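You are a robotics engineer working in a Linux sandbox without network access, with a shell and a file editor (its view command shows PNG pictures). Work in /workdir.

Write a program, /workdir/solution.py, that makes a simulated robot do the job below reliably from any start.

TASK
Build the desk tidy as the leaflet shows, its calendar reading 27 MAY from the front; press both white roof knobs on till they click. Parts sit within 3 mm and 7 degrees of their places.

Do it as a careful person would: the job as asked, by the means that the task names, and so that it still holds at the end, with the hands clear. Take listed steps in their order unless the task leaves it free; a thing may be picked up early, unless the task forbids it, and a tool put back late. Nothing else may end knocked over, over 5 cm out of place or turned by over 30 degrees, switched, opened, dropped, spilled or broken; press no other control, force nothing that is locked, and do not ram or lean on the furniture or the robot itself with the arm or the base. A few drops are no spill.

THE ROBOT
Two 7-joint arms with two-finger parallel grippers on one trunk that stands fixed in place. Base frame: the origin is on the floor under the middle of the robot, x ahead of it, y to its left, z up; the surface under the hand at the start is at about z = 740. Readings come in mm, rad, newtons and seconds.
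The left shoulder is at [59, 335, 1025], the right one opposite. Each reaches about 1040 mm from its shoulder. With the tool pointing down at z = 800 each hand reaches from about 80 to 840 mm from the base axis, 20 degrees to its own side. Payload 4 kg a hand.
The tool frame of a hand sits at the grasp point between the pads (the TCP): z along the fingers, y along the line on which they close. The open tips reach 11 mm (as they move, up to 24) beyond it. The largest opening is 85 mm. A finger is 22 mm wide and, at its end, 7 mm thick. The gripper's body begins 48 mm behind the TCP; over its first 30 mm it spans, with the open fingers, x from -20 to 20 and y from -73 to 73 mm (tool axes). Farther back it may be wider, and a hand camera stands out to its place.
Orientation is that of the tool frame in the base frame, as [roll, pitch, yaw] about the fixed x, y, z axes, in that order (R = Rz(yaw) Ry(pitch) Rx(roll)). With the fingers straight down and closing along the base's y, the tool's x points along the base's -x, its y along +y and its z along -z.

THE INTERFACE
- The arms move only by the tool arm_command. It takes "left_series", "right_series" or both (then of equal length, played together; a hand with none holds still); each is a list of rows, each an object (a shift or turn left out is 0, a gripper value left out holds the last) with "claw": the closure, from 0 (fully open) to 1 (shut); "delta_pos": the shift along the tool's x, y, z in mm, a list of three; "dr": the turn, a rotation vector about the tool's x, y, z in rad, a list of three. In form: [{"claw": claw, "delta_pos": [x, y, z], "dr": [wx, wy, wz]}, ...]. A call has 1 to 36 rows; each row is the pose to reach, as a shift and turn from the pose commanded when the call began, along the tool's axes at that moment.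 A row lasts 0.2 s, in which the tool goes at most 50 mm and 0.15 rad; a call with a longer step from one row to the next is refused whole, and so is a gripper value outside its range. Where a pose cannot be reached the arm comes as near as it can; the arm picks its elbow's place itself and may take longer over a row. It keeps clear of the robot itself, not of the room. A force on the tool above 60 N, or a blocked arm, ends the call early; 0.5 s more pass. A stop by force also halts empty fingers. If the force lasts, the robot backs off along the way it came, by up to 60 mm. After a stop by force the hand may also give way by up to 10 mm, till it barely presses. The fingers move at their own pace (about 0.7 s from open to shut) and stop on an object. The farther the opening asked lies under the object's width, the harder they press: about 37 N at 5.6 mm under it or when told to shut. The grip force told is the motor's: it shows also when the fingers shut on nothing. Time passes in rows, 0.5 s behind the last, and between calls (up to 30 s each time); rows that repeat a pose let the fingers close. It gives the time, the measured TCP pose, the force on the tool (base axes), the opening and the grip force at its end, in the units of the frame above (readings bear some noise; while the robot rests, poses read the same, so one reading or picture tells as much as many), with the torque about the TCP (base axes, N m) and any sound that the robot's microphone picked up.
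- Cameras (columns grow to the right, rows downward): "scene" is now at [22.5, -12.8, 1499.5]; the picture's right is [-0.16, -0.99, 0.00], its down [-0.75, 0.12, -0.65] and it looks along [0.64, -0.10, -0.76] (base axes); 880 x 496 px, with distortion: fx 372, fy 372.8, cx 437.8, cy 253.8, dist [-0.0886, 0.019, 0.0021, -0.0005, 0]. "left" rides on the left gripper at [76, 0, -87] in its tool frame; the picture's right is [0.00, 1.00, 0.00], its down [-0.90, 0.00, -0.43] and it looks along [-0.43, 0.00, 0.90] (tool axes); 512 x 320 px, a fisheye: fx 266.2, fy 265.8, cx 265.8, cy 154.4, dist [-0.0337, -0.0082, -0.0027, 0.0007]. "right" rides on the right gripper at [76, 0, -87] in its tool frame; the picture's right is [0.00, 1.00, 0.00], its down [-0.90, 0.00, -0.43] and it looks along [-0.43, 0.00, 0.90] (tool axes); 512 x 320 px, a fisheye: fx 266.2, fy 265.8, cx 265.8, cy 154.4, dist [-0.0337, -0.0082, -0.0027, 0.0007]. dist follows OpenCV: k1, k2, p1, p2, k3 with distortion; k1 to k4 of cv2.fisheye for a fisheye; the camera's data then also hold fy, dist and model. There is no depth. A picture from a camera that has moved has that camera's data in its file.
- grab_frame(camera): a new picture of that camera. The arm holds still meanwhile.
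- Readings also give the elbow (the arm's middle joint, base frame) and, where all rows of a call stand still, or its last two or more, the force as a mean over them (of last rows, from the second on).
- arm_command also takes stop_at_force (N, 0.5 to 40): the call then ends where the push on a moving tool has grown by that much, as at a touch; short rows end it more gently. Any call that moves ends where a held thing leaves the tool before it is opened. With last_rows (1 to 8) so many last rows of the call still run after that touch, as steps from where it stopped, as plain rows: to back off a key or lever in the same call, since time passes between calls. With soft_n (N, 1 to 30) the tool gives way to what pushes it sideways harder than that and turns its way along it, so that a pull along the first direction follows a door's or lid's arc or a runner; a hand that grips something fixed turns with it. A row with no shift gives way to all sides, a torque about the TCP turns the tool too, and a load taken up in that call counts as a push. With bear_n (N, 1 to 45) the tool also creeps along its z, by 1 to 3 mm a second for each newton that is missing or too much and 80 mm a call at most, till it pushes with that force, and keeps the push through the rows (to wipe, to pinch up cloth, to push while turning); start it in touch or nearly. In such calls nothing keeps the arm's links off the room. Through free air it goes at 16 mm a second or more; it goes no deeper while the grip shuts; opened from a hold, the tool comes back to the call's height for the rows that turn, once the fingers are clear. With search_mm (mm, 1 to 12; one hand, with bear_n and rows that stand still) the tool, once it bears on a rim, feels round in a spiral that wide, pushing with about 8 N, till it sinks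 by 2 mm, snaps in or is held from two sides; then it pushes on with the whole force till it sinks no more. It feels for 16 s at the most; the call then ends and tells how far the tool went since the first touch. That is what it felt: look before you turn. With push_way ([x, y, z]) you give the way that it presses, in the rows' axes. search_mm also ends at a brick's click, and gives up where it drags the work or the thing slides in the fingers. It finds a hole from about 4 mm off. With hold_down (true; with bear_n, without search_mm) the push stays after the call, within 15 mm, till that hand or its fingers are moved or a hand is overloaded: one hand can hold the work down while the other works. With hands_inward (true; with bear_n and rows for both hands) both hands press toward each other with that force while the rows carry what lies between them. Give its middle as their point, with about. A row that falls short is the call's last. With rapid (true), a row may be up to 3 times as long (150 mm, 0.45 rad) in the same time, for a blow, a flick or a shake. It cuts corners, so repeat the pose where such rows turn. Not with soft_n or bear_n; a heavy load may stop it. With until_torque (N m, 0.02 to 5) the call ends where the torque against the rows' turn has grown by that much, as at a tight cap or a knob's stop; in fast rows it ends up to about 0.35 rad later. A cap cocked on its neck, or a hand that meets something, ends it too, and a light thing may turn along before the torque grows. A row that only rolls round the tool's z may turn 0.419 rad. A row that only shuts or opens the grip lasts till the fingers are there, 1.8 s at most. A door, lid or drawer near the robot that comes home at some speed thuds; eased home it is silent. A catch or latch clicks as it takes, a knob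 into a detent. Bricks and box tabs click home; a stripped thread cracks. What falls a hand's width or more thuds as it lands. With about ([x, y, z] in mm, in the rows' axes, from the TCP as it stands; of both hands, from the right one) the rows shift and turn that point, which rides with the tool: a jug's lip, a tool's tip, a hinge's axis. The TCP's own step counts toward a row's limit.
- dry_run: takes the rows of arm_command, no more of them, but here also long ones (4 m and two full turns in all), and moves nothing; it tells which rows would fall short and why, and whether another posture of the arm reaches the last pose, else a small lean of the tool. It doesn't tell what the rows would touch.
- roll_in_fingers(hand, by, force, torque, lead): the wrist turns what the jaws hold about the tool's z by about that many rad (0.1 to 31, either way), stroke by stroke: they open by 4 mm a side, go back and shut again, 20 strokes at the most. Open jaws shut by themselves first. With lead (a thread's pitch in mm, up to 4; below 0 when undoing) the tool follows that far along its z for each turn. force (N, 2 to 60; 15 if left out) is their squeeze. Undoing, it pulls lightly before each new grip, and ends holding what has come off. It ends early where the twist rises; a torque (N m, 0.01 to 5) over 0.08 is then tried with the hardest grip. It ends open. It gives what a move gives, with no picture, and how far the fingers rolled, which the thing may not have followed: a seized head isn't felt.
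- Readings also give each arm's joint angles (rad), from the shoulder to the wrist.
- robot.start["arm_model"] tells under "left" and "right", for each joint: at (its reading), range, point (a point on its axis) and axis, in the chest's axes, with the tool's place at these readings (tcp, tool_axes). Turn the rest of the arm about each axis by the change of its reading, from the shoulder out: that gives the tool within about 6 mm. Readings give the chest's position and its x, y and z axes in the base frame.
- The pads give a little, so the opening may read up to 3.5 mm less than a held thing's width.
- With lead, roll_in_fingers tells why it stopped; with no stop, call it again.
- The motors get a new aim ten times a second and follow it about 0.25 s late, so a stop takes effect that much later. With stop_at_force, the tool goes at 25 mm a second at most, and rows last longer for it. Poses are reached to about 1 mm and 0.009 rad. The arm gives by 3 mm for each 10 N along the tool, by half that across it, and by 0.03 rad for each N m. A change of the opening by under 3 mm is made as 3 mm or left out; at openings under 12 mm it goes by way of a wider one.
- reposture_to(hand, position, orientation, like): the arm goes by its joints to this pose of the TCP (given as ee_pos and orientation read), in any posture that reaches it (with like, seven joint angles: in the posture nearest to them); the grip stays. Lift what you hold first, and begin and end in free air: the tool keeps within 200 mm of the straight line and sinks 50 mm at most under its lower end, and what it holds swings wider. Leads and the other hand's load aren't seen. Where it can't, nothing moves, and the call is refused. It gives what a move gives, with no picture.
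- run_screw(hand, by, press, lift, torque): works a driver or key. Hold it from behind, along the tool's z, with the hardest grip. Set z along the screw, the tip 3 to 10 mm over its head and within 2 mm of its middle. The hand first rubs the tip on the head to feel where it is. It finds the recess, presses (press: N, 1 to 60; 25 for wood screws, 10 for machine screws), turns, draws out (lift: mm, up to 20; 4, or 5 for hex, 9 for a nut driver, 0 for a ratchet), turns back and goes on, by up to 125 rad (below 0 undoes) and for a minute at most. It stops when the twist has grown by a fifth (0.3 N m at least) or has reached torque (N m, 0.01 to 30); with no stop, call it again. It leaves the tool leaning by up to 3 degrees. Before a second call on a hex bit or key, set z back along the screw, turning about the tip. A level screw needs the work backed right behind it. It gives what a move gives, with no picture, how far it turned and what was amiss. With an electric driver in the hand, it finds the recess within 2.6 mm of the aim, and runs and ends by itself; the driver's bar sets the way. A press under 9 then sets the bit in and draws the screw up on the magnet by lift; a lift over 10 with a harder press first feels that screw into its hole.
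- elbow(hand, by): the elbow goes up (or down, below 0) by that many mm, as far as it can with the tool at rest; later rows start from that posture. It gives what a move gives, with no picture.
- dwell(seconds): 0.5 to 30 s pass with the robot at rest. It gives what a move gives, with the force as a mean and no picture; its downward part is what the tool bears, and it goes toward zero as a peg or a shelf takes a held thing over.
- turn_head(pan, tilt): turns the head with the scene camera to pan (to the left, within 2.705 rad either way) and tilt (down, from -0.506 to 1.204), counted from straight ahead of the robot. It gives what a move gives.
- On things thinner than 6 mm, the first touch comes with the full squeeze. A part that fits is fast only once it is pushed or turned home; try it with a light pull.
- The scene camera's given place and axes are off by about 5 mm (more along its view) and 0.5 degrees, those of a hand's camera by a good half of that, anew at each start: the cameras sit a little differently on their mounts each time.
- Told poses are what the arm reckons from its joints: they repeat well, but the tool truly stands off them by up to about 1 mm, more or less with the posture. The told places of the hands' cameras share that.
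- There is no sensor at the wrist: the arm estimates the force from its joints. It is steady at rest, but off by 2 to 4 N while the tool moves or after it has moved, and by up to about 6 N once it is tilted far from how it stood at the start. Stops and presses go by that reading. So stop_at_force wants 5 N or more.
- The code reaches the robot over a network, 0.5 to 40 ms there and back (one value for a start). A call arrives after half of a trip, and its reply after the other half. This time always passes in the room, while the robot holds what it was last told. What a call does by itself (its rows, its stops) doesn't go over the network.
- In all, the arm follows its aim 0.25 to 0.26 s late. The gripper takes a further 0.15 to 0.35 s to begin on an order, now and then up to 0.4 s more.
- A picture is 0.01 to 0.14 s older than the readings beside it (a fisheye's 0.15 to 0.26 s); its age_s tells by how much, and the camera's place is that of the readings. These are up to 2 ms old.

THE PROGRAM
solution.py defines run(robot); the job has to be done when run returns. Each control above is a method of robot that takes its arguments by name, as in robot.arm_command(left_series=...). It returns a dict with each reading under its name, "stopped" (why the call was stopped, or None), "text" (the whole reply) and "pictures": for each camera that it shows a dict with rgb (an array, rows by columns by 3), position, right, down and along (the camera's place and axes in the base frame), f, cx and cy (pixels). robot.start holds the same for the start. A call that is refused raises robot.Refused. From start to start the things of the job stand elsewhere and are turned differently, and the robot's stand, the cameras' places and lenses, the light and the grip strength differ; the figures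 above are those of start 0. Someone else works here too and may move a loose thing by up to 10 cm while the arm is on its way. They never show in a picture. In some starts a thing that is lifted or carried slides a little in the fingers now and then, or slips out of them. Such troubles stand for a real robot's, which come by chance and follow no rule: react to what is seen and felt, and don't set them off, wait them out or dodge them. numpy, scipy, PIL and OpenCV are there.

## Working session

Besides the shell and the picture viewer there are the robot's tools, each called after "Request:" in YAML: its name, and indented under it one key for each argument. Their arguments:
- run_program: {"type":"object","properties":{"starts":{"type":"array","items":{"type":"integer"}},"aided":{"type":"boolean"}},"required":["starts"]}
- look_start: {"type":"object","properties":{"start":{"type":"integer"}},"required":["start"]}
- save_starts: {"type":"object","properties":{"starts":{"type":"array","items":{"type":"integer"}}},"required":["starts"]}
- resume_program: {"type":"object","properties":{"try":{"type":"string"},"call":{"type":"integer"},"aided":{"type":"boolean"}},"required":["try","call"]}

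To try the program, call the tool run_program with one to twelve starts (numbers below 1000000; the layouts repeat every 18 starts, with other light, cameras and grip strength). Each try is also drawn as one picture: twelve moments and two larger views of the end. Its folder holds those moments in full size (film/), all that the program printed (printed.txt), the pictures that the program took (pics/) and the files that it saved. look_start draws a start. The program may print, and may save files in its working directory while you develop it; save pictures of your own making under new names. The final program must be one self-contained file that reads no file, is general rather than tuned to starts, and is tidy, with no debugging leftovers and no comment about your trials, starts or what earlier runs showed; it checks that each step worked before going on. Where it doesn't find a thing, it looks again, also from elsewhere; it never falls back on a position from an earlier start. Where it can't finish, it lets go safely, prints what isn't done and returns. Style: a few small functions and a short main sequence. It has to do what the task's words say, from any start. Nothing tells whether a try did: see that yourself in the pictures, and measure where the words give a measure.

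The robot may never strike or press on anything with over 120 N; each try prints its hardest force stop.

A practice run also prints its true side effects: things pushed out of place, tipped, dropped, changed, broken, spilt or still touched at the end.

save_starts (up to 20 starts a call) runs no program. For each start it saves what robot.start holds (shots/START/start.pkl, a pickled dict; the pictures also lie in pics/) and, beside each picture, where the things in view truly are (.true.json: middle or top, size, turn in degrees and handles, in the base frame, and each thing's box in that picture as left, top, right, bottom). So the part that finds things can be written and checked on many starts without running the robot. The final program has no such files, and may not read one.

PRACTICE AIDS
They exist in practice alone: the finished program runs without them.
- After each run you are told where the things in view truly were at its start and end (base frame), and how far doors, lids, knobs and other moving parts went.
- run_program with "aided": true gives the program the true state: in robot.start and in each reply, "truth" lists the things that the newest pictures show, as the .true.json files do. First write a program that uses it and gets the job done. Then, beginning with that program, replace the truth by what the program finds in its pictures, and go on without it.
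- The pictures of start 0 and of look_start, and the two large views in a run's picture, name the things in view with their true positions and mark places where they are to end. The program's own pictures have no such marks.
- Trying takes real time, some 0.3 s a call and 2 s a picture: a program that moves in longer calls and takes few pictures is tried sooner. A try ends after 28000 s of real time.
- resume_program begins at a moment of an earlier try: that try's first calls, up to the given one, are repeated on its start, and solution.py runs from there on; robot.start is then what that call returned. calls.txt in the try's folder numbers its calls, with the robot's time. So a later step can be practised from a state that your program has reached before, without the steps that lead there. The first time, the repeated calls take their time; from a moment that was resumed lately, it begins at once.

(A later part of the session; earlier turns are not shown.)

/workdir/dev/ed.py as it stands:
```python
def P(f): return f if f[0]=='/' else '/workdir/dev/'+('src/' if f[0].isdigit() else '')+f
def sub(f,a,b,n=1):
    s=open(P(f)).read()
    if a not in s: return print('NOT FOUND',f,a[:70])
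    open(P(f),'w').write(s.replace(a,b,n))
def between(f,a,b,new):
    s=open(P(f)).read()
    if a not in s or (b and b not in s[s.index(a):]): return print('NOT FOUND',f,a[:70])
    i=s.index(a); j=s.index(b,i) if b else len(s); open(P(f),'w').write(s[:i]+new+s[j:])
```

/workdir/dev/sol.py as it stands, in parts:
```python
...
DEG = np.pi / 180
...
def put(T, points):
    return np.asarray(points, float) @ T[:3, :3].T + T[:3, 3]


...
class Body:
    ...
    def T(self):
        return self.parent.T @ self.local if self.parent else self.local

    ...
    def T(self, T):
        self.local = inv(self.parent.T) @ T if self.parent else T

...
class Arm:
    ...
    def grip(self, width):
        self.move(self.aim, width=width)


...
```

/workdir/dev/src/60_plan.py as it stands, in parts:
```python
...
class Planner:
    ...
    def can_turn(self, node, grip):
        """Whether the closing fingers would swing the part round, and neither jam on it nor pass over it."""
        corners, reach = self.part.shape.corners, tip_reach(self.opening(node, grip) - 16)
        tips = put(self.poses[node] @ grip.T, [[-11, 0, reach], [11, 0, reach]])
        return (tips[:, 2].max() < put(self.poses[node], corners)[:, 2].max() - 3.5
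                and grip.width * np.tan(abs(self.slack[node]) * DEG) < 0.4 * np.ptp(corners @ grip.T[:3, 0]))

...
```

```bash
cd /workdir/dev; python3 - <<'E'
from ed import *
sub('60_plan.py','''        return (tips[:, 2].max() < put(self.poses[node], corners)[:, 2].max() - 3.5
                and grip.width * np.tan(abs(self.slack[node]) * DEG) < 0.4 * np.ptp(corners @ grip.T[:3, 0]))''','''        deep = tips[:, 2].max() < put(self.poses[node], corners)[:, 2].max() - 3.5
        skew = grip.width * np.tan(abs(self.slack[node]) * DEG)
        return (deep or grip.width < 15) and skew < 0.4 * np.ptp(corners @ grip.T[:3, 0])''')
E
./build.sh tail.py; export ONLY="drawer,shelf,green bar,blue bar,white bar,pink cube,cream cube"; (timeout 550 python3 mock.py MISHAP,plan 0 1 2 3 4 5 6 7 8 > /tmp/m1.txt 2>&1 &  timeout 550 python3 mock.py MISHAP,plan 9 10 11 12 13 14 15 16 17 > /tmp/m2.txt 2>&1; wait); cat /tmp/m1.txt /tmp/m2.txt | grep -v -E "WATCHER|MISHAP|back wall|slack 0.0" | uniq -c | cut -c1-200
```

```text
      1 0 OK sim 559 calls 312
      1 1 OK sim 617 calls 330
      1    plan green bar right slack 15.0 w 12 final True tilts [15. 15.]
      1 2 OK sim 549 calls 300
      1    plan cream cube right slack -15.0 w 36.0 final False tilts [35. 55.]
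      1 3 OK sim 581 calls 308
      1    plan pink cube right slack -15.0 w 36 final True tilts [15. 15.]
      1 4 OK sim 571 calls 319
      1    plan cream cube right slack 15.0 w 36.0 final False tilts [35. 55.]
      1 5 OK sim 666 calls 353
      1 6 OK sim 665 calls 349
      1    plan drawer right slack -15.0 w 63 final True tilts [15. 15.]
      1 7 OK sim 561 calls 304
      1 8 OK sim 609 calls 311
      1 9 OK sim 615 calls 328
      1    plan drawer right slack -15.0 w 63 final True tilts [15. 15.]
      1 10 OK sim 586 calls 305
      1    plan cream cube right slack 15.0 w 36.0 final False tilts [35. 55.]
      1 11 OK sim 593 calls 319
      1 12 OK sim 611 calls 331
      1    plan blue bar right slack -30.0 w 12 final True tilts [15. 15.]
      1 13 OK sim 673 calls 343
      1 14 OK sim 591 calls 305
      1 15 OK sim 679 calls 349
      1    plan pink cube right slack -15.0 w 36 final True tilts [15. 15.]
      1 16 OK sim 655 calls 331
      1    plan white bar right slack 15.0 w 12.0 final False tilts [45. 45.]
      1 17 OK sim 663 calls 332
```

Request:
run_program:
  starts: [32,33,34,35,36,37,38,39,42,46,48,49]
  aided: true

```text
start 32: the program ran to its end; ended at 1667 s after 1079 calls; force stops 0; side effects: none; picture: runs/019_start32/film.png
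truly, at the start (base frame, mm): desk tidy base middle [455.0, 4.0, 746.0], turned -87.0 degrees; tidy back wall middle [690.0, 98.0, 783.0], turned -94.0 degrees; tall inner wall middle [523.0, 333.0, 798.0], turned -81.0 degrees; tall inner wall middle [543.0, 208.0, 798.0], turned -81.0 degrees; end wall middle [509.0, 423.0, 783.0], turned -81.0 degrees; end wall middle [530.0, 292.0, 783.0], turned -81.0 degrees; front panel middle [423.0, 378.0, 779.0], turned 99.0 degrees; front panel middle [439.0, 279.0, 779.0], turned -81.0 degrees; pen divider middle [537.0, 249.0, 779.0], turned -81.0 degrees; pen divider middle [516.0, 379.0, 779.0], turned -81.0 degrees; little drawer middle [564.0, 67.0, 752.0], turned 158.0 degrees; calendar shelf middle [622.0, -414.0, 763.0], turned -1.0 degrees; green month bar middle [402.0, -448.0, 746.0], turned 92.0 degrees; blue month bar middle [663.0, -304.0, 752.0], turned -12.0 degrees; white month bar middle [413.0, -340.0, 746.0], turned 177.0 degrees; pink date cube middle [349.0, -145.0, 758.0], turned 75.0 degrees
truly, at the end (base frame, mm): desk tidy base middle [455.0, 5.0, 746.0], turned -87.0 degrees; tidy back wall middle [479.0, 6.0, 784.0], turned -88.0 degrees; tall inner wall middle [452.0, 43.0, 799.0], turned -87.0 degrees; tall inner wall middle [455.0, -33.0, 799.0], turned -87.0 degrees; end wall middle [449.0, 113.0, 784.0], turned -88.0 degrees; end wall middle [459.0, -104.0, 784.0], turned -87.0 degrees; front panel middle [425.0, 85.0, 788.0], turned 93.0 degrees; front panel middle [432.0, -77.0, 788.0], turned -87.0 degrees; pen divider middle [457.0, -70.0, 788.0], turned -87.0 degrees; pen divider middle [451.0, 79.0, 788.0], turned -87.0 degrees; little drawer middle [440.0, 4.0, 765.0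], turned -87.0 degrees; calendar shelf middle [446.0, 4.0, 796.0], turned -88.0 degrees; white month bar middle [424.0, 4.0, 791.0], turned -88.0 degrees; pink date cube middle [435.0, 23.0, 815.0], turned -87.0 degrees; cream date cube middle [437.0, -15.0, 815.0], turned -87.0 degrees; tidy roof middle [444.0, 5.0, 840.0], turned -88.0 degrees
drawer: it is not as it was
left knob: it is not as it was
left knob: it is not as it was
left knob: it is not as it was
left knob: it is not as it was
left knob: it is not as it was
left knob: it is not as it was
left knob: it is not as it was
left knob: it is not as it was
left knob: it is not as it was
left knob: it is not as it was
left knob: it is not as it was
left knob: it is not as it was
Stopped: the left knob would not go in its place
Not done: left knob, right knob, flower

start 33: the program ran to its end; ended at 1718 s after 1054 calls; force stops 0; side effects: none; picture: runs/019_start33/film.png
truly, at the start (base frame, mm): desk tidy base middle [565.0, 50.0, 746.0], turned -180.0 degrees; tidy back wall middle [758.0, -19.0, 783.0], turned -82.0 degrees; tall inner wall middle [764.0, 288.0, 798.0], turned -98.0 degrees; tall inner wall middle [746.0, 163.0, 798.0], turned -98.0 degrees; end wall middle [777.0, 378.0, 783.0], turned -98.0 degrees; end wall middle [758.0, 248.0, 783.0], turned -98.0 degrees; front panel middle [682.0, 361.0, 779.0], turned 82.0 degrees; front panel middle [668.0, 262.0, 779.0], turned -98.0 degrees; pen divider middle [752.0, 204.0, 779.0], turned -98.0 degrees; pen divider middle [771.0, 335.0, 779.0], turned -98.0 degrees; little drawer middle [466.0, -162.0, 752.0], turned -173.0 degrees; calendar shelf middle [657.0, -548.0, 757.0], turned 118.0 degrees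; green month bar middle [706.0, -182.0, 746.0], turned -7.0 degrees; blue month bar middle [630.0, -128.0, 746.0], turned 64.0 degrees; white month bar middle [698.0, -383.0, 752.0], turned -154.0 degrees; pink date cube middle [842.0, -371.0, 762.0], turned 78.0 degrees
truly, at the end (base frame, mm): desk tidy base middle [483.0, 50.0, 746.0], turned -91.0 degrees; tidy back wall middle [507.0, 50.0, 784.0], turned 89.0 degrees; tall inner wall middle [482.0, 88.0, 799.0], turned -91.0 degrees; tall inner wall middle [481.0, 13.0, 799.0], turned -91.0 degrees; end wall middle [483.0, 159.0, 784.0], turned -91.0 degrees; end wall middle [481.0, -58.0, 784.0], turned -91.0 degrees; front panel middle [458.0, 132.0, 788.0], turned 89.0 degrees; front panel middle [456.0, -30.0, 788.0], turned -91.0 degrees; pen divider middle [481.0, -24.0, 788.0], turned 89.0 degrees; pen divider middle [483.0, 125.0, 788.0], turned -91.0 degrees; little drawer middle [467.0, 51.0, 765.0], turned -92.0 degrees; calendar shelf middle [474.0, 50.0, 796.0], turned -91.0 degrees; white month bar middle [451.0, 51.0, 791.0], turned -91.0 degrees; pink date cube middle [464.0, 70.0, 815.0], turned -91.0 degrees; cream date cube middle [463.0, 32.0, 815.0], turned -91.0 degrees; tidy roof middle [473.0, 51.0, 840.0], turned -90.0 degrees
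drawer: it is not as it was
left knob: it is not as it was
left knob: it is not as it was
left knob: it is not as it was
left knob: it is not as it was
left knob: it is not as it was
left knob: it is not as it was
left knob: it is not as it was
left knob: it is not as it was
left knob: it is not as it was
left knob: it is not as it was
left knob: it is not as it was
left knob: it is not as it was
Stopped: the left knob would not go in its place
Not done: left knob, right knob, flower

start 34: the program ran to its end; ended at 1983 s after 1178 calls; force stops 0; side effects: none; picture: runs/019_start34/film.png
truly, at the start (base frame, mm): desk tidy base middle [452.0, 224.0, 746.0], turned 59.0 degrees; tidy back wall middle [792.0, 81.0, 783.0], turned -86.0 degrees; tall inner wall middle [735.0, 416.0, 798.0], turned -76.0 degrees; tall inner wall middle [766.0, 293.0, 798.0], turned -76.0 degrees; end wall middle [712.0, 504.0, 783.0], turned -76.0 degrees; end wall middle [745.0, 376.0, 783.0], turned -76.0 degrees; front panel middle [631.0, 451.0, 779.0], turned 104.0 degrees; front panel middle [656.0, 354.0, 779.0], turned -76.0 degrees; pen divider middle [756.0, 333.0, 779.0], turned -76.0 degrees; pen divider middle [723.0, 461.0, 779.0], turned -76.0 degrees; little drawer middle [678.0, -252.0, 758.0], turned 28.0 degrees; calendar shelf middle [478.0, -206.0, 757.0], turned 10.0 degrees; green month bar middle [598.0, -103.0, 752.0], turned 167.0 degrees; blue month bar middle [592.0, 79.0, 746.0], turned 96.0 degrees; white month bar middle [893.0, -235.0, 746.0], turned 150.0 degrees; pink date cube middle [816.0, -282.0, 764.0], turned 77.0 degrees
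truly, at the end (base frame, mm): desk tidy base middle [465.0, 22.0, 746.0], turned -92.0 degrees; tidy back wall middle [489.0, 21.0, 784.0], turned 88.0 degrees; tall inner wall middle [466.0, 59.0, 799.0], turned -92.0 degrees; tall inner wall middle [464.0, -16.0, 799.0], turned -92.0 degrees; end wall middle [468.0, 130.0, 784.0], turned -92.0 degrees; end wall middle [461.0, -87.0, 784.0], turned -92.0 degrees; front panel middle [442.0, 103.0, 788.0], turned 88.0 degrees; front panel middle [437.0, -59.0, 788.0], turned -92.0 degrees; pen divider middle [462.0, -53.0, 788.0], turned 88.0 degrees; pen divider middle [467.0, 96.0, 788.0], turned -92.0 degrees; little drawer middle [450.0, 22.0, 765.0], turned 89.0 degrees; calendar shelf middle [457.0, 22.0, 796.0], turned -92.0 degrees; white month bar middle [434.0, 22.0, 791.0], turned -92.0 degrees; pink date cube middle [446.0, 41.0, 815.0], turned -92.0 degrees; cream date cube middle [445.0, 3.0, 815.0], turned -92.0 degrees; tidy roof middle [456.0, 22.0, 840.0], turned -92.0 degrees
right tall wall: it slipped out of the fingers
green bar: the left arm was stopped
white bar: the fingers missed it
left knob: it is not as it was
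left knob: it is not as it was
left knob: it is not as it was
left knob: it is not as it was
left knob: it is not as it was
left knob: it is not as it was
left knob: it is not as it was
left knob: it is not as it was
left knob: it is not as it was
left knob: it is not as it was
left knob: it is not as it was
left knob: it is not as it was
Stopped: the left knob would not go in its place
Not done: left knob, right knob, flower

start 35: the program ran to its end; ended at 2018 s after 1226 calls; force stops 0; side effects: none; picture: runs/019_start35/film.png
truly, at the start (base frame, mm): desk tidy base middle [560.0, -65.0, 746.0], turned 167.0 degrees; tidy back wall middle [783.0, 0.0, 783.0], turned -87.0 degrees; tall inner wall middle [642.0, 312.0, 798.0], turned -100.0 degrees; tall inner wall middle [620.0, 188.0, 798.0], turned -100.0 degrees; end wall middle [658.0, 401.0, 783.0], turned -100.0 degrees; end wall middle [635.0, 272.0, 783.0], turned -100.0 degrees; front panel middle [562.0, 387.0, 779.0], turned 80.0 degrees; front panel middle [545.0, 289.0, 779.0], turned -100.0 degrees; pen divider middle [627.0, 228.0, 779.0], turned -100.0 degrees; pen divider middle [651.0, 358.0, 779.0], turned -100.0 degrees; little drawer middle [824.0, -485.0, 752.0], turned -95.0 degrees; calendar shelf middle [746.0, -364.0, 763.0], turned 31.0 degrees; green month bar middle [575.0, 110.0, 746.0], turned -18.0 degrees; blue month bar middle [433.0, -277.0, 746.0], turned 100.0 degrees; white month bar middle [979.0, -279.0, 746.0], turned -39.0 degrees; pink date cube middle [621.0, -294.0, 764.0], turned 104.0 degrees
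truly, at the end (base frame, mm): desk tidy base middle [452.0, -5.0, 746.0], turned -92.0 degrees; tidy back wall middle [476.0, -6.0, 784.0], turned 88.0 degrees; tall inner wall middle [452.0, 33.0, 799.0], turned -93.0 degrees; tall inner wall middle [449.0, -42.0, 799.0], turned -92.0 degrees; end wall middle [455.0, 104.0, 784.0], turned -93.0 degrees; end wall middle [446.0, -113.0, 784.0], turned -92.0 degrees; front panel middle [429.0, 78.0, 788.0], turned 87.0 degrees; front panel middle [422.0, -84.0, 788.0], turned -92.0 degrees; pen divider middle [448.0, -79.0, 788.0], turned -92.0 degrees; pen divider middle [454.0, 70.0, 788.0], turned -93.0 degrees; little drawer middle [436.0, -4.0, 765.0], turned -92.0 degrees; calendar shelf middle [443.0, -5.0, 796.0], turned -92.0 degrees; white month bar middle [421.0, -3.0, 791.0], turned -92.0 degrees; pink date cube middle [433.0, 15.0, 815.0], turned -92.0 degrees; cream date cube middle [432.0, -23.0, 815.0], turned -92.0 degrees; tidy roof middle [442.0, -4.0, 840.0], turned -92.0 degrees
drawer: the left arm has no free way; trying again
drawer: the left arm has no free way; trying again
drawer: the left arm has no free way
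drawer: the left arm has no free way; trying again
drawer: the left arm has no free way; trying again
drawer: the left arm has no free way
drawer: it is not as it was
roof: there is no way to grip it as it lies
left knob: it is not as it was
left knob: it is not as it was
left knob: it is not as it was
left knob: it is not as it was
left knob: it is not as it was
left knob: it is not as it was
left knob: it is not as it was
left knob: it is not as it was
left knob: it is not as it was
left knob: it is not as it was
left knob: it is not as it was
left knob: it is not as it was
Stopped: the left knob would not go in its place
Not done: left knob, right knob, flower

start 36: the program ran to its end; ended at 2401 s after 1131 calls; force stops 0; side effects: none; picture: runs/019_start36/film.png
truly, at the start (base frame, mm): desk tidy base middle [582.0, -36.0, 746.0], turned 154.0 degrees; tidy back wall middle [788.0, -48.0, 783.0], turned -88.0 degrees; tall inner wall middle [735.0, 291.0, 798.0], turned -78.0 degrees; tall inner wall middle [762.0, 167.0, 798.0], turned -78.0 degrees; end wall middle [716.0, 380.0, 783.0], turned -78.0 degrees; end wall middle [744.0, 251.0, 783.0], turned -78.0 degrees; front panel middle [632.0, 330.0, 779.0], turned 102.0 degrees; front panel middle [654.0, 232.0, 779.0], turned -78.0 degrees; pen divider middle [753.0, 208.0, 779.0], turned -78.0 degrees; pen divider middle [725.0, 337.0, 779.0], turned -78.0 degrees; little drawer middle [474.0, -411.0, 752.0], turned 178.0 degrees; calendar shelf middle [436.0, -310.0, 757.0], turned 172.0 degrees; green month bar middle [495.0, -209.0, 746.0], turned -139.0 degrees; blue month bar middle [776.0, -400.0, 752.0], turned -6.0 degrees; white month bar middle [749.0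, -456.0, 752.0], turned -179.0 degrees; pink date cube middle [615.0, -178.0, 758.0], turned -104.0 degrees
truly, at the end (base frame, mm): desk tidy base middle [484.0, 2.0, 746.0], turned -97.0 degrees; tidy back wall middle [508.0, -1.0, 784.0], turned -97.0 degrees; tall inner wall middle [487.0, 39.0, 799.0], turned -96.0 degrees; tall inner wall middle [478.0, -35.0, 799.0], turned -97.0 degrees; end wall middle [496.0, 110.0, 784.0], turned -96.0 degrees; end wall middle [469.0, -106.0, 784.0], turned -97.0 degrees; front panel middle [468.0, 85.0, 788.0], turned 83.0 degrees; front panel middle [448.0, -75.0, 788.0], turned -97.0 degrees; pen divider middle [474.0, -72.0, 788.0], turned 83.0 degrees; pen divider middle [492.0, 76.0, 788.0], turned -96.0 degrees; little drawer middle [374.0, -200.0, 774.0], turned -135.0 degrees; calendar shelf middle [436.0, -310.0, 757.0], turned 172.0 degrees; green month bar middle [495.0, -209.0, 746.0], turned -139.0 degrees; blue month bar middle [776.0, -400.0, 752.0], turned -6.0 degrees; white month bar middle [749.0, -456.0, 752.0], turned -179.0 degrees; pink date cube middle [615.0, -178.0, 758.0], turned -104.0 degrees
drawer: it is not as it was
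drawer: it is not as it was
drawer: the fingers missed it
drawer: the fingers missed it
drawer: the fingers missed it
drawer: the fingers missed it
^^^^^^^^^^^^^^^^^^^^^^^^^^^^^^^^^^^^^^^^^^^^^^^^^^^^^^^^^^^^^
                                      like=(q * self.signs).tolist()))
                                      ^^^^^^^^^^^^^^^^^^^^^^^^^^^^^^^
  File "solution.py", line 2221, in call
    raise TimeoutError("dev cap")
TimeoutError: dev cap

start 37: the program ran to its end; ended at 1643 s after 1089 calls; force stops 0; side effects: none; picture: runs/019_start37/film.png
truly, at the start (base frame, mm): desk tidy base middle [472.0, -4.0, 746.0], turned 5.0 degrees; tidy back wall middle [668.0, -61.0, 783.0], turned -87.0 degrees; tall inner wall middle [602.0, 281.0, 798.0], turned -91.0 degrees; tall inner wall middle [599.0, 155.0, 798.0], turned -91.0 degrees; end wall middle [603.0, 372.0, 783.0], turned -91.0 degrees; end wall middle [601.0, 240.0, 783.0], turned -91.0 degrees; front panel middle [511.0, 343.0, 779.0], turned 89.0 degrees; front panel middle [509.0, 243.0, 779.0], turned -91.0 degrees; pen divider middle [600.0, 196.0, 779.0], turned -91.0 degrees; pen divider middle [602.0, 328.0, 779.0], turned -91.0 degrees; little drawer middle [752.0, -423.0, 756.0], turned -97.0 degrees; calendar shelf middle [323.0, -364.0, 757.0], turned -10.0 degrees; green month bar middle [544.0, -147.0, 746.0], turned 51.0 degrees; blue month bar middle [439.0, -180.0, 746.0], turned -75.0 degrees; white month bar middle [859.0, -223.0, 746.0], turned 101.0 degrees; pink date cube middle [655.0, -575.0, 758.0], turned -48.0 degrees
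truly, at the end (base frame, mm): desk tidy base middle [401.0, 22.0, 746.0], turned -83.0 degrees; tidy back wall middle [425.0, 25.0, 784.0], turned 97.0 degrees; tall inner wall middle [396.0, 60.0, 799.0], turned -83.0 degrees; tall inner wall middle [404.0, -16.0, 799.0], turned -83.0 degrees; end wall middle [387.0, 130.0, 784.0], turned -84.0 degrees; end wall middle [412.0, -86.0, 784.0], turned -83.0 degrees; front panel middle [366.0, 100.0, 788.0], turned 97.0 degrees; front panel middle [384.0, -61.0, 788.0], turned -83.0 degrees; pen divider middle [409.0, -52.0, 788.0], turned -83.0 degrees; pen divider middle [391.0, 96.0, 788.0], turned -83.0 degrees; little drawer middle [386.0, 20.0, 765.0], turned -84.0 degrees; calendar shelf middle [393.0, 22.0, 796.0], turned -83.0 degrees; white month bar middle [370.0, 19.0, 791.0], turned -83.0 degrees; pink date cube middle [379.0, 38.0, 815.0], turned -83.0 degrees; cream date cube middle [384.0, 1.0, 815.0], turned -83.0 degrees; tidy roof middle [391.0, 21.0, 840.0], turned 97.0 degrees
drawer: it is not as it was
left knob: it is not as it was
left knob: it is not as it was
left knob: it is not as it was
left knob: it is not as it was
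left knob: it is not as it was
left knob: it is not as it was
left knob: it is not as it was
left knob: it is not as it was
left knob: it is not as it was
left knob: it is not as it was
left knob: it is not as it was
left knob: it is not as it was
Stopped: the left knob would not go in its place
Not done: left knob, right knob, flower

start 38: the program ran to its end; ended at 1622 s after 1039 calls; force stops 0; side effects: none; picture: runs/019_start38/film.png
truly, at the start (base frame, mm): desk tidy base middle [695.0, -43.0, 746.0], turned -89.0 degrees; tidy back wall middle [790.0, 13.0, 783.0], turned -91.0 degrees; tall inner wall middle [682.0, 284.0, 798.0], turned -93.0 degrees; tall inner wall middle [677.0, 157.0, 798.0], turned -93.0 degrees; end wall middle [686.0, 374.0, 783.0], turned -93.0 degrees; end wall middle [681.0, 242.0, 783.0], turned -93.0 degrees; front panel middle [593.0, 348.0, 779.0], turned 87.0 degrees; front panel middle [589.0, 248.0, 779.0], turned -93.0 degrees; pen divider middle [679.0, 199.0, 779.0], turned -93.0 degrees; pen divider middle [685.0, 330.0, 779.0], turned -93.0 degrees; little drawer middle [514.0, -97.0, 752.0], turned -12.0 degrees; calendar shelf middle [475.0, -279.0, 757.0], turned 91.0 degrees; green month bar middle [817.0, -557.0, 746.0], turned 126.0 degrees; blue month bar middle [458.0, 51.0, 746.0], turned -124.0 degrees; white month bar middle [518.0, -518.0, 746.0], turned -154.0 degrees; pink date cube middle [667.0, -332.0, 764.0], turned -174.0 degrees
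truly, at the end (base frame, mm): desk tidy base middle [625.0, -31.0, 746.0], turned -89.0 degrees; tidy back wall middle [649.0, -31.0, 784.0], turned -89.0 degrees; tall inner wall middle [623.0, 6.0, 799.0], turned -89.0 degrees; tall inner wall middle [625.0, -69.0, 799.0], turned -89.0 degrees; end wall middle [622.0, 77.0, 784.0], turned -89.0 degrees; end wall middle [626.0, -140.0, 784.0], turned -89.0 degrees; front panel middle [597.0, 49.0, 788.0], turned 91.0 degrees; front panel middle [600.0, -113.0, 788.0], turned -89.0 degrees; pen divider middle [625.0, -106.0, 788.0], turned -89.0 degrees; pen divider middle [623.0, 43.0, 788.0], turned -89.0 degrees; little drawer middle [609.0, -32.0, 765.0], turned -88.0 degrees; calendar shelf middle [616.0, -31.0, 796.0], turned -89.0 degrees; white month bar middle [594.0, -32.0, 791.0], turned -89.0 degrees; pink date cube middle [605.0, -12.0, 815.0], turned -89.0 degrees; cream date cube middle [606.0, -50.0, 815.0], turned -89.0 degrees; tidy roof middle [615.0, -31.0, 840.0], turned -89.0 degrees
drawer: it is not as it was
roof: there is no way to grip it as it lies
left knob: it is not as it was
left knob: it is not as it was
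left knob: it is not as it was
left knob: it is not as it was
left knob: it is not as it was
left knob: it is not as it was
left knob: it is not as it was
left knob: it is not as it was
left knob: it is not as it was
left knob: it is not as it was
left knob: it is not as it was
left knob: it is not as it was
Stopped: the left knob would not go in its place
Not done: left knob, right knob, flower

start 39: the program ran to its end; ended at 1743 s after 1091 calls; force stops 0; side effects: none; picture: runs/019_start39/film.png
truly, at the start (base frame, mm): desk tidy base middle [602.0, 74.0, 746.0], turned -90.0 degrees; tidy back wall middle [716.0, 80.0, 783.0], turned -95.0 degrees; tall inner wall middle [567.0, 413.0, 798.0], turned -81.0 degrees; tall inner wall middle [587.0, 289.0, 798.0], turned -81.0 degrees; end wall middle [552.0, 503.0, 783.0], turned -81.0 degrees; end wall middle [573.0, 373.0, 783.0], turned -81.0 degrees; front panel middle [466.0, 457.0, 779.0], turned 99.0 degrees; front panel middle [482.0, 359.0, 779.0], turned -81.0 degrees; pen divider middle [581.0, 329.0, 779.0], turned -81.0 degrees; pen divider middle [559.0, 459.0, 779.0], turned -81.0 degrees; little drawer middle [672.0, -153.0, 758.0], turned 175.0 degrees; calendar shelf middle [412.0, -374.0, 757.0], turned 108.0 degrees; green month bar middle [557.0, -418.0, 746.0], turned -64.0 degrees; blue month bar middle [429.0, 63.0, 746.0], turned -2.0 degrees; white month bar middle [328.0, -173.0, 746.0], turned 72.0 degrees; pink date cube middle [622.0, -324.0, 764.0], turned 151.0 degrees
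truly, at the end (base frame, mm): desk tidy base middle [542.0, 74.0, 746.0], turned -90.0 degrees; tidy back wall middle [566.0, 74.0, 784.0], turned -90.0 degrees; tall inner wall middle [541.0, 112.0, 799.0], turned -90.0 degrees; tall inner wall middle [541.0, 36.0, 799.0], turned -90.0 degrees; end wall middle [541.0, 183.0, 784.0], turned -90.0 degrees; end wall middle [542.0, -34.0, 784.0], turned -90.0 degrees; front panel middle [516.0, 155.0, 788.0], turned 90.0 degrees; front panel middle [516.0, -7.0, 788.0], turned -90.0 degrees; pen divider middle [542.0, 0.0, 788.0], turned -90.0 degrees; pen divider middle [541.0, 148.0, 788.0], turned -90.0 degrees; little drawer middle [527.0, 75.0, 765.0], turned -90.0 degrees; calendar shelf middle [534.0, 74.0, 796.0], turned -90.0 degrees; white month bar middle [511.0, 74.0, 791.0], turned -90.0 degrees; pink date cube middle [523.0, 94.0, 815.0], turned -90.0 degrees; cream date cube middle [523.0, 57.0, 815.0], turned -90.0 degrees; tidy roof middle [532.0, 75.0, 840.0], turned -90.0 degrees
white bar: it is not as it was
left knob: it is not as it was
left knob: it is not as it was
left knob: it is not as it was
left knob: it is not as it was
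left knob: it is not as it was
left knob: it is not as it was
left knob: it is not as it was
left knob: it is not as it was
left knob: it is not as it was
left knob: it is not as it was
left knob: it is not as it was
left knob: it is not as it was
Stopped: the left knob would not go in its place
Not done: left knob, right knob, flower

start 42: the program ran to its end; ended at 1893 s after 1183 calls; force stops 0; side effects: none; picture: runs/019_start42/film.png
truly, at the start (base frame, mm): desk tidy base middle [576.0, -10.0, 746.0], turned -167.0 degrees; tidy back wall middle [822.0, 30.0, 783.0], turned -84.0 degrees; tall inner wall middle [720.0, 350.0, 798.0], turned -120.0 degrees; tall inner wall middle [657.0, 240.0, 798.0], turned -120.0 degrees; end wall middle [766.0, 428.0, 783.0], turned -120.0 degrees; end wall middle [700.0, 314.0, 783.0], turned -120.0 degrees; front panel middle [670.0, 447.0, 779.0], turned 60.0 degrees; front panel middle [620.0, 361.0, 779.0], turned -120.0 degrees; pen divider middle [678.0, 276.0, 779.0], turned -120.0 degrees; pen divider middle [744.0, 390.0, 779.0], turned -120.0 degrees; little drawer middle [953.0, -306.0, 752.0], turned 175.0 degrees; calendar shelf middle [831.0, -474.0, 757.0], turned 97.0 degrees; green month bar middle [487.0, -294.0, 746.0], turned -14.0 degrees; blue month bar middle [742.0, 7.0, 746.0], turned -94.0 degrees; white month bar middle [556.0, -471.0, 746.0], turned 170.0 degrees; pink date cube middle [664.0, -184.0, 764.0], turned 108.0 degrees
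truly, at the end (base frame, mm): desk tidy base middle [480.0, 4.0, 746.0], turned -87.0 degrees; tidy back wall middle [505.0, 5.0, 784.0], turned 93.0 degrees; tall inner wall middle [478.0, 41.0, 799.0], turned -87.0 degrees; tall inner wall middle [482.0, -34.0, 799.0], turned -87.0 degrees; end wall middle [474.0, 112.0, 784.0], turned -87.0 degrees; end wall middle [485.0, -105.0, 784.0], turned -87.0 degrees; front panel middle [451.0, 83.0, 788.0], turned 93.0 degrees; front panel middle [459.0, -78.0, 788.0], turned -87.0 degrees; pen divider middle [484.0, -71.0, 788.0], turned -87.0 degrees; pen divider middle [476.0, 78.0, 788.0], turned 93.0 degrees; little drawer middle [465.0, 3.0, 765.0], turned -86.0 degrees; calendar shelf middle [472.0, 4.0, 796.0], turned -87.0 degrees; white month bar middle [450.0, 3.0, 791.0], turned -87.0 degrees; pink date cube middle [461.0, 21.0, 815.0], turned -87.0 degrees; cream date cube middle [463.0, -17.0, 815.0], turned -87.0 degrees; tidy roof middle [471.0, 4.0, 840.0], turned 93.0 degrees
drawer: it is not as it was
drawer: it is not as it was
roof: there is no way to grip it as it lies
left knob: it is not as it was
left knob: it is not as it was
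left knob: it is not as it was
left knob: it is not as it was
left knob: it is not as it was
left knob: it is not as it was
left knob: it is not as it was
left knob: it is not as it was
left knob: it is not as it was
left knob: it is not as it was
left knob: it is not as it was
left knob: it is not as it was
Stopped: the left knob would not go in its place
Not done: left knob, right knob, flower

start 46: the program ran to its end; ended at 1541 s after 805 calls; force stops 0; side effects: none; picture: runs/019_start46/film.png
truly, at the start (base frame, mm): desk tidy base middle [360.0, 64.0, 746.0], turned 12.0 degrees; tidy back wall middle [666.0, -59.0, 783.0], turned -67.0 degrees; tall inner wall middle [516.0, 313.0, 798.0], turned -105.0 degrees; tall inner wall middle [484.0, 191.0, 798.0], turned -105.0 degrees; end wall middle [539.0, 401.0, 783.0], turned -105.0 degrees; end wall middle [505.0, 274.0, 783.0], turned -105.0 degrees; front panel middle [442.0, 395.0, 779.0], turned 75.0 degrees; front panel middle [417.0, 298.0, 779.0], turned -105.0 degrees; pen divider middle [494.0, 231.0, 779.0], turned -105.0 degrees; pen divider middle [528.0, 359.0, 779.0], turned -105.0 degrees; little drawer middle [683.0, -483.0, 758.0], turned -25.0 degrees; calendar shelf middle [491.0, -82.0, 757.0], turned -6.0 degrees; green month bar middle [368.0, -192.0, 746.0], turned -117.0 degrees; blue month bar middle [554.0, -36.0, 746.0], turned -91.0 degrees; white month bar middle [587.0, -408.0, 752.0], turned 17.0 degrees; pink date cube middle [482.0, -271.0, 763.0], turned 35.0 degrees
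truly, at the end (base frame, mm): desk tidy base middle [355.0, 16.0, 746.0], turned -97.0 degrees; tidy back wall middle [379.0, 13.0, 784.0], turned -97.0 degrees; tall inner wall middle [359.0, 54.0, 799.0], turned -97.0 degrees; tall inner wall middle [350.0, -21.0, 799.0], turned -97.0 degrees; end wall middle [368.0, 124.0, 784.0], turned -97.0 degrees; end wall middle [341.0, -92.0, 784.0], turned -96.0 degrees; front panel middle [340.0, 100.0, 788.0], turned 83.0 degrees; front panel middle [319.0, -61.0, 788.0], turned -97.0 degrees; pen divider middle [345.0, -58.0, 788.0], turned -96.0 degrees; pen divider middle [364.0, 90.0, 788.0], turned -97.0 degrees; little drawer middle [341.0, 18.0, 765.0], turned 83.0 degrees; calendar shelf middle [491.0, -82.0, 757.0], turned -6.0 degrees; green month bar middle [368.0, -192.0, 746.0], turned -117.0 degrees; blue month bar middle [554.0, -36.0, 746.0], turned -91.0 degrees; white month bar middle [587.0, -408.0, 752.0], turned 17.0 degrees; pink date cube middle [482.0, -271.0, 763.0], turned 35.0 degrees
drawer: there is no way to grip it as it lies
drawer: there is no way to grip it as it lies
drawer: the fingers missed it
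drawer: it is not as it was
drawer: it is not as it was
drawer: there is no way to grip it as it lies
drawer: there is no way to grip it as it lies
drawer: there is no way to grip it as it lies
drawer: there is no way to grip it as it lies
drawer: there is no way to grip it as it lies
drawer: there is no way to grip it as it lies
Stopped: the drawer would not go in its place
Not done: drawer, shelf, green bar, blue bar, white bar, pink cube, cream cube, roof, left knob, right knob, flower

start 48: the program ran to its end; ended at 1505 s after 955 calls; force stops 0; side effects: none; picture: runs/019_start48/film.png
truly, at the start (base frame, mm): desk tidy base middle [572.0, -19.0, 746.0], turned -30.0 degrees; tidy back wall middle [809.0, 41.0, 783.0], turned -81.0 degrees; tall inner wall middle [684.0, 307.0, 798.0], turned -89.0 degrees; tall inner wall middle [686.0, 181.0, 798.0], turned -89.0 degrees; end wall middle [682.0, 398.0, 783.0], turned -89.0 degrees; end wall middle [685.0, 266.0, 783.0], turned -89.0 degrees; front panel middle [590.0, 365.0, 779.0], turned 91.0 degrees; front panel middle [593.0, 265.0, 779.0], turned -89.0 degrees; pen divider middle [686.0, 222.0, 779.0], turned -89.0 degrees; pen divider middle [683.0, 354.0, 779.0], turned -89.0 degrees; little drawer middle [751.0, -388.0, 758.0], turned -20.0 degrees; calendar shelf middle [560.0, -210.0, 757.0], turned -133.0 degrees; green month bar middle [668.0, -377.0, 752.0], turned -52.0 degrees; blue month bar middle [445.0, -353.0, 746.0], turned -146.0 degrees; white month bar middle [541.0, -392.0, 746.0], turned -121.0 degrees; pink date cube middle [754.0, -573.0, 758.0], turned 32.0 degrees
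truly, at the end (base frame, mm): desk tidy base middle [477.0, 4.0, 746.0], turned -90.0 degrees; tidy back wall middle [501.0, 4.0, 784.0], turned -89.0 degrees; tall inner wall middle [476.0, 42.0, 799.0], turned -90.0 degrees; tall inner wall middle [476.0, -34.0, 799.0], turned -89.0 degrees; end wall middle [475.0, 113.0, 784.0], turned -90.0 degrees; end wall middle [477.0, -105.0, 784.0], turned -89.0 degrees; front panel middle [450.0, 85.0, 788.0], turned 91.0 degrees; front panel middle [452.0, -77.0, 788.0], turned -89.0 degrees; pen divider middle [477.0, -71.0, 788.0], turned -89.0 degrees; pen divider middle [475.0, 79.0, 788.0], turned -90.0 degrees; little drawer middle [462.0, 4.0, 765.0], turned -90.0 degrees; calendar shelf middle [468.0, 5.0, 796.0], turned -90.0 degrees; white month bar middle [445.0, 5.0, 791.0], turned -89.0 degrees; pink date cube middle [457.0, 23.0, 815.0], turned -89.0 degrees; cream date cube middle [457.0, -15.0, 815.0], turned -89.0 degrees; tidy roof middle [467.0, 4.0, 840.0], turned -90.0 degrees
drawer: it is not as it was
shelf: it is not as it was
roof: there is no way to grip it as it lies
left knob: there is no way to grip it as it lies
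left knob: there is no way to grip it as it lies
left knob: there is no way to grip it as it lies
left knob: there is no way to grip it as it lies
left knob: there is no way to grip it as it lies
left knob: there is no way to grip it as it lies
left knob: there is no way to grip it as it lies
left knob: there is no way to grip it as it lies
left knob: there is no way to grip it as it lies
left knob: there is no way to grip it as it lies
left knob: there is no way to grip it as it lies
left knob: there is no way to grip it as it lies
Stopped: the left knob would not go in its place
Not done: left knob, right knob, flower

start 49: the program ran to its end; ended at 1047 s after 551 calls; force stops 0; side effects: none; picture: runs/019_start49/film.png
truly, at the start (base frame, mm): desk tidy base middle [629.0, 85.0, 746.0], turned 93.0 degrees; tidy back wall middle [763.0, 77.0, 783.0], turned -89.0 degrees; tall inner wall middle [698.0, 402.0, 798.0], turned -104.0 degrees; tall inner wall middle [668.0, 279.0, 798.0], turned -104.0 degrees; end wall middle [720.0, 490.0, 783.0], turned -104.0 degrees; end wall middle [688.0, 362.0, 783.0], turned -104.0 degrees; front panel middle [623.0, 482.0, 779.0], turned 76.0 degrees; front panel middle [599.0, 385.0, 779.0], turned -104.0 degrees; pen divider middle [678.0, 319.0, 779.0], turned -104.0 degrees; pen divider middle [709.0, 447.0, 779.0], turned -104.0 degrees; little drawer middle [717.0, -461.0, 752.0], turned 2.0 degrees; calendar shelf middle [490.0, -256.0, 757.0], turned -7.0 degrees; green month bar middle [461.0, 53.0, 746.0], turned -68.0 degrees; blue month bar middle [395.0, -107.0, 746.0], turned -179.0 degrees; white month bar middle [822.0, -270.0, 752.0], turned -124.0 degrees; pink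 date cube middle [511.0, -463.0, 758.0], turned -171.0 degrees
truly, at the end (base frame, mm): desk tidy base middle [557.0, 86.0, 746.0], turned -86.0 degrees; tidy back wall middle [581.0, 88.0, 784.0], turned 94.0 degrees; tall inner wall middle [553.0, 124.0, 799.0], turned -86.0 degrees; tall inner wall middle [559.0, 48.0, 799.0], turned -85.0 degrees; end wall middle [548.0, 194.0, 784.0], turned -86.0 degrees; end wall middle [564.0, -22.0, 784.0], turned -85.0 degrees; front panel middle [525.0, 165.0, 788.0], turned 94.0 degrees; front panel middle [537.0, 3.0, 788.0], turned -86.0 degrees; pen divider middle [562.0, 12.0, 788.0], turned -85.0 degrees; pen divider middle [550.0, 160.0, 788.0], turned -86.0 degrees; little drawer middle [541.0, 85.0, 765.0], turned 95.0 degrees; calendar shelf middle [490.0, -256.0, 757.0], turned -7.0 degrees; green month bar middle [461.0, 53.0, 746.0], turned -68.0 degrees; blue month bar middle [395.0, -107.0, 746.0], turned -179.0 degrees; white month bar middle [822.0, -270.0, 752.0], turned -124.0 degrees; pink date cube middle [511.0, -463.0, 758.0], turned -171.0 degrees
drawer: there is no way to grip it as it lies
drawer: there is no way to grip it as it lies
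drawer: there is no way to grip it as it lies
drawer: there is no way to grip it as it lies
drawer: there is no way to grip it as it lies
drawer: there is no way to grip it as it lies
drawer: there is no way to grip it as it lies
drawer: there is no way to grip it as it lies
drawer: there is no way to grip it as it lies
drawer: there is no way to grip it as it lies
drawer: there is no way to grip it as it lies
Stopped: the drawer would not go in its place
Not done: drawer, shelf, green bar, blue bar, white bar, pink cube, cream cube, roof, left knob, right knob, flower
```

```bash
cd /workdir/dev; cat lg.sh; for s in 32 33 34 36 46 49; do echo "--- $s"; sed -n '/===== drawer/,/===== shelf/p' ../runs/019_start$s/log.txt | grep -v tidy | head -16 | cut -c1-150; done
```

```text
#!/bin/bash
# lg.sh run start from [to-pattern]
sed -n "/===== $3/,/${4:-END real}/p" /workdir/runs/$(printf %03d $1)_start$2/log.txt | grep -v "${X:- tidy \| shares \| side }" | sed 's/stopped in row \([0-9]*\).*/STOP\1/; s/stopped.*: the held.*/LEFT/; s/  */ /g' | cut -c1-140
--- 32
408@628 ===== drawer
415@639 settle drawer 0.92 0.89 0.74 [563.36  66.6  752.07] [-0.  0. -1.]
415@639 plan drawer left slack 0.00 w 63.00 final False tilts [35. 55.]
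420@652 settle drawer 0.67 0.15 0.53 [563.34  66.59 752.06] [-0.  0. -1.]
420@652 MISHAP it is not as it was
428@663 settle drawer 0.10 0.04 0.14 [590.2  37.  752. ] [-0.  0. -1.]
428@663 blobs (0.89,573,0) (0.24,366,167) (0.24,372,197)
431@668 locate 2.16
434@676 locate 2.16
437@689 locate 2.17
437@689 settle drawer 0.90 0.88 0.81 [575.15  -0.51 752.05] [ 0. -0. -1.]
437@689 plan drawer left slack 0.00 w 63.00 final False tilts [35. 55.]
440@703 settle drawer 0.91 0.87 0.83 [575.02  -0.39 752.06] [-0. -0. -1.]
443@710 grip 63.00 62.80
450@726 held [0.61 0.91 0.91] 0.90 [ 0.46  0.57  0.34 -0.08 -0.12  2.44]
462@738 settle drawer 0.77 0.75 0.49 [310.65 183.34 773.89] [-0. -1. -0.]
--- 33
405@674 ===== drawer
412@687 settle drawer 0.95 0.94 0.58 [ 464.74 -162.21  752.12] [ 0. -0.  1.]
412@687 plan drawer right slack 0.00 w 63 final True tilts [15. 15.]
415@696 settle drawer 0.95 0.94 0.63 [ 464.83 -162.19  752.11] [ 0.  0. -1.]
415@696 MISHAP it is not as it was
421@703 settle drawer 0.86 0.82 0.56 [ 464.69 -161.7   752.09] [0. 0. 1.]
421@703 plan drawer right slack 0.00 w 63 final True tilts [15. 15.]
424@709 settle drawer 0.89 0.82 0.60 [ 464.73 -161.92  752.23] [0. 0. 1.]
427@716 grip 63 62.70
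443@736 held [0.51 0.84 0.84] 0.62 [-1.   -0.43  0.45 -0.04  0.14  0.17]
445@744 lower (0,0) 1.43 [-2.1 -3.3  6.1] None
454@766 push [-0.32  0.32 -0.  ] None
461@771 SITS drawer 0.88 [ 0.44 -1.98  0.91  0.03  0.34 -1.27]
461@771 ===== shelf
--- 34
441@730 ===== drawer
448@742 settle drawer 0.96 0.95 0.73 [ 677.22 -251.54  758.09] [-0.  0. -1.]
448@742 handover 7.13 [486.   245.61 904.5 ] [-0.47  0.81 -0.34] [ 0.45 -0.78 -0.42]
448@742 plan drawer left slack 0.00 w 63 final True tilts [25. 25.]
448@742 plan drawer right slack 0.00 w 63.00 final False tilts [20. 20.]
451@750 settle drawer 0.96 0.94 0.69 [ 677.25 -251.53  758.16] [-0.  0. -1.]
454@757 grip 63.00 63.20
463@779 held [0.27 0.56 0.55] 0.53 [ 0.5  -1.03  0.09 -0.04 -0.11  0.49]
468@784 held [0.52 0.52 0.52] 0.58 [ 0.  0. -0.  0. -0. -0.]
471@791 grip 63 62.80
489@824 held [0.2  0.38 0.29] 0.61 [ 0.47 -1.46  0.04  0.03  0.16 -0.6 ]
491@831 lower (0,0) 1.59 [-1.3  0.   6.6] None
501@857 push [ 0.19  0.48 -0.46] None
508@863 SITS drawer 0.47 [-0.55 -1.21  0.5   0.01  0.52  0.8 ]
508@863 ===== shelf
--- 36
419@653 ===== drawer
426@666 settle drawer 0.89 0.79 0.51 [ 472.83 -410.88  752.03] [-0. -0. -1.]
426@666 plan drawer right slack 0.00 w 63.00 final False tilts [45. 45.]
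431@678 settle drawer 0.78 0.60 0.59 [ 472.97 -410.74  751.96] [-0. -0. -1.]
434@685 grip 63.00 62.90
441@698 held [0.45 0.81 0.6 ] 0.13 [ 0.55  0.03  0.41  0.06  0.03 -0.22]
453@711 settle drawer 0.80 0.75 0.07 [ 372.91 -200.23  774.  ] [-0. -1.  0.]
453@711 blobs (0.58,351,-192) (0.25,396,65) (0.21,396,101)
456@717 locate 1.27
459@724 locate 0.56
462@736 locate 0.24
462@736 settle drawer 0.23 0.03 0.33 [ 249.73 -147.29  774.93] [-0.02 -0.53 -0.85]
465@742 locate 0.20
465@742 settle drawer 0.12 0.00 0.38 [ 258.29 -145.17  803.63] [ 0.3  -0.83 -0.47]
468@750 blobs (0.54,375,-198) (0.17,687,182) (0.07,333,-135)
471@754 blobs (0.60,363,-207) (0.06,462,-162) (0.06,492,-156)
--- 46
421@638 ===== drawer
428@648 settle drawer 0.90 0.90 0.77 [ 683.74 -481.15  758.  ] [ 0. -0. -1.]
428@648 handover 9.99 [633.37 159.66 906.11] [0.5  0.87 0.  ] [-0.19 -0.93 -0.3 ]
428@648 plan drawer left slack 0.00 w 63 final True tilts [25. 25.]
428@648 plan drawer right slack 0.00 w 63.00 final False tilts [0. 0.]
431@661 settle drawer 0.83 0.73 0.77 [ 683.5  -481.74  759.17] [ 0.01  0.01 -1.  ]
434@667 grip 63.00 63.20
438@675 REFUSED reposture_to it found no way there; nothing moved
440@682 REFUSED reposture_to it found no way there; nothing moved
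448@697 held [0.33 0.57 0.56] 0.70 [1.54 1.37 0.18 0.1  0.08 0.18]
453@704 held [0.38 0.39 0.28] 0.70 [ 0. -0.  0. -0. -0.  0.]
456@710 grip 63 63.20
474@753 held [0.12 0.4  0.4 ] 0.63 [-0.42  2.32  0.22  0.22  0.27  0.76]
476@760 lower (0,0) 0.56 [-1.  -1.   7.7] None
485@787 push [ 0.01  0.33 -0.18] None
492@792 SITS drawer 0.45 [-0.89 -0.89  1.12 -0.24 -0.04  0.7 ]
--- 49
412@684 ===== drawer
419@696 settle drawer 0.90 0.87 0.78 [ 717.14 -460.71  752.03] [-0. -0. -1.]
419@696 handover 5.67 [416.11 268.   906.11] [0. 1. 0.] [-0.18 -0.97 -0.18]
419@696 plan drawer left slack 0.00 w 63 final True tilts [15. 15.]
419@696 plan drawer right slack 0.00 w 63.00 final False tilts [0. 0.]
422@707 settle drawer 0.85 0.67 0.77 [ 717.43 -460.61  752.09] [ 0. -0. -1.]
425@713 grip 63.00 62.90
435@737 held [0.32 0.58 0.59] 0.65 [-0.19 -0.84  0.57  0.07 -0.15  1.31]
442@746 held [0.54 0.55 0.37] 0.66 [ 0. -0.  0.  0. -0. -0.]
445@753 grip 63 62.90
447@755 travel right 2 7.43 18
464@792 held [0.18 0.37 0.38] 0.69 [ 0.28 -0.68 -0.33 -0.06 -0.34  1.73]
466@800 lower (0,0) 1.28 [-1.4  1.7  2. ] stopped in row 28 (left hand): the force on the tool changed by as much as was asked; the commanded pose now
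475@821 push [-0.4   0.13  0.05] None
482@827 SITS drawer 0.41 [-0.47 -1.27  0.08  0.46 -0.07  0.4 ]
490@840 settle drawer 0.92 0.92 0.76 [540.3   84.42 767.29] [-0.02 -0.   -1.  ]
```

```bash
cd /workdir/dev; cat kv.py; cat hv.py; sed -n '/===== left knob/,$p' ../runs/019_start32/log.txt | head -8 | cut -c1-150;  sed -n '/===== left knob/,$p' ../runs/019_start48/log.txt | head -8 | cut -c1-150
```

```text
from hv import *
import copy
def settles(r,k,name,upto,own=True,raw=False,half=22,s=6,last=3):
    m,R,d=at(r,k,name,upto,own); out=[]; rf=m.refine; st=m.settle; got=[]
    def hook2(*a):
        got.append(rf(*a)); return got[-1]
    def hook(desk,views,part,guesses):
        got.clear(); ok=st(desk,views,part,guesses); T=part.T if ok else max(got,key=lambda g:g.edges*(g.hue+.6)).T
        for v in views[-last:]: out.append(crop(m,v,[m.Body(part.shape,T)],m.put(T,part.shape.middle),half,s,raw))
        return ok
    m.refine=hook2; m.settle=hook; go(m,d,name); return out
if __name__=='__main__':
    ims=settles(15,22,'left knob',258,last=4)
    s,rec=load(15,23)
    for i in (338,341,344,347,379,384,389,394):
        if rec[i][0]=='grab_frame':
            im=pic(15,23,i)['rgb'][153-22:153+22,263-22:263+22]; g=200/np.percentile(im,99)
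            ims.append(cv2.resize(np.clip(im*g,0,255).astype(np.uint8),None,fx=6,fy=6,interpolation=cv2.INTER_CUBIC))
    sheet(ims,5)
# hv.py run start part upto: overlays of held measurements (own solution)
from rp import *
import tv
def crop(m,v,bodies,c,half=45,s=4,raw=False):
    u=v.pixels(c[None])[0]; x0,y0=int(u[0]-half),int(u[1]-half)
    im=np.clip(v.rgb,0,255).astype(np.uint8); im=cv2.copyMakeBorder(im,200,200,200,200,0)[y0+200:y0+200+2*half,x0+200:x0+200+2*half]
    if im.shape[:2]!=(2*half,2*half): return np.zeros((2*half*s,2*half*s,3),np.uint8)
    g=min(3,200/max(np.percentile(im,97),1)); im=np.clip(im*max(g,1),0,255).astype(np.uint8)
    im=cv2.resize(im,None,fx=s,fy=s,interpolation=cv2.INTER_CUBIC)
    for b in [] if raw else bodies:
        e=v.edge_points(b,bodies)
        if len(e):
            for p in v.pixels(m.put(b.T,e[:,:3])): cv2.circle(im,(int((p[0]-x0+.5)*s),int((p[1]-y0+.5)*s)),1,(255,0,0) if b is bodies[0] else (0,255,0),-1)
    return im
def sheet(ims,n,f='/tmp/a.png'):
    ims=list(ims)+[0*ims[0]]*(-len(ims)%n); cv2.imwrite(f,np.vstack([np.hstack(ims[i:i+n]) for i in range(0,len(ims),n)])[...,::-1])
def helds(r,k,name,upto,own=True):
    m,R,d=at(r,k,name,upto,own); mh=m.measure_held; out=[]
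    def hook(desk,arm,views):
        mh(desk,arm,views); p=arm.held
        for v in views:
            w=copy.copy(v); w.loads=()
            out.append(crop(m,w,[m.Body(p.shape,v.hands[desk.arms.index(arm)].T@p.local),*[m.Body(b.shape,b.T) for b in desk.tidy()]],p.middle))
    import copy
    m.measure_held=hook; go(m,d,name); return out
if __name__=='__main__':
    sheet(helds(int(sys.argv[1]),int(sys.argv[2]),sys.argv[3],int(sys.argv[4])),4)
866@1329 ===== left knob
874@1339 settle left knob 0.74 0.72 0.72 [ 542.02 -339.62  753.3 ] [0. 0. 1.]
874@1339 hole 0.10 [ 1.   -0.06  0.08]
874@1339 plan left knob right slack 0.00 w 16.70 final True tilts [0. 0.]
877@1342 settle left knob 0.72 0.70 0.71 [ 542.04 -339.45  753.32] [ 0. -0.  1.]
877@1342 MISHAP it is not as it was
883@1347 settle left knob 0.81 0.68 0.63 [ 542.27 -339.33  753.31] [ 0. -0.  1.]
892@1366 hole 0.16 [ 0.24 -0.97  0.06]
881@1424 ===== left knob
888@1437 settle left knob 0.76 0.68 0.73 [1043.37 -429.68  747.3 ] [0. 0. 1.]
888@1437 hole 0.00 [ 0.71  0.   -0.7 ]
888@1437 MISHAP there is no way to grip it as it lies
894@1443 settle left knob 0.78 0.75 0.82 [1043.63 -429.39  747.3 ] [-0. -0.  1.]
894@1443 hole 0.07 [-0.44 -0.9   0.03]
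894@1443 MISHAP there is no way to grip it as it lies
900@1449 settle left knob 0.65 0.60 0.80 [1043.85 -429.27  747.3 ] [-0. -0.  1.]
```

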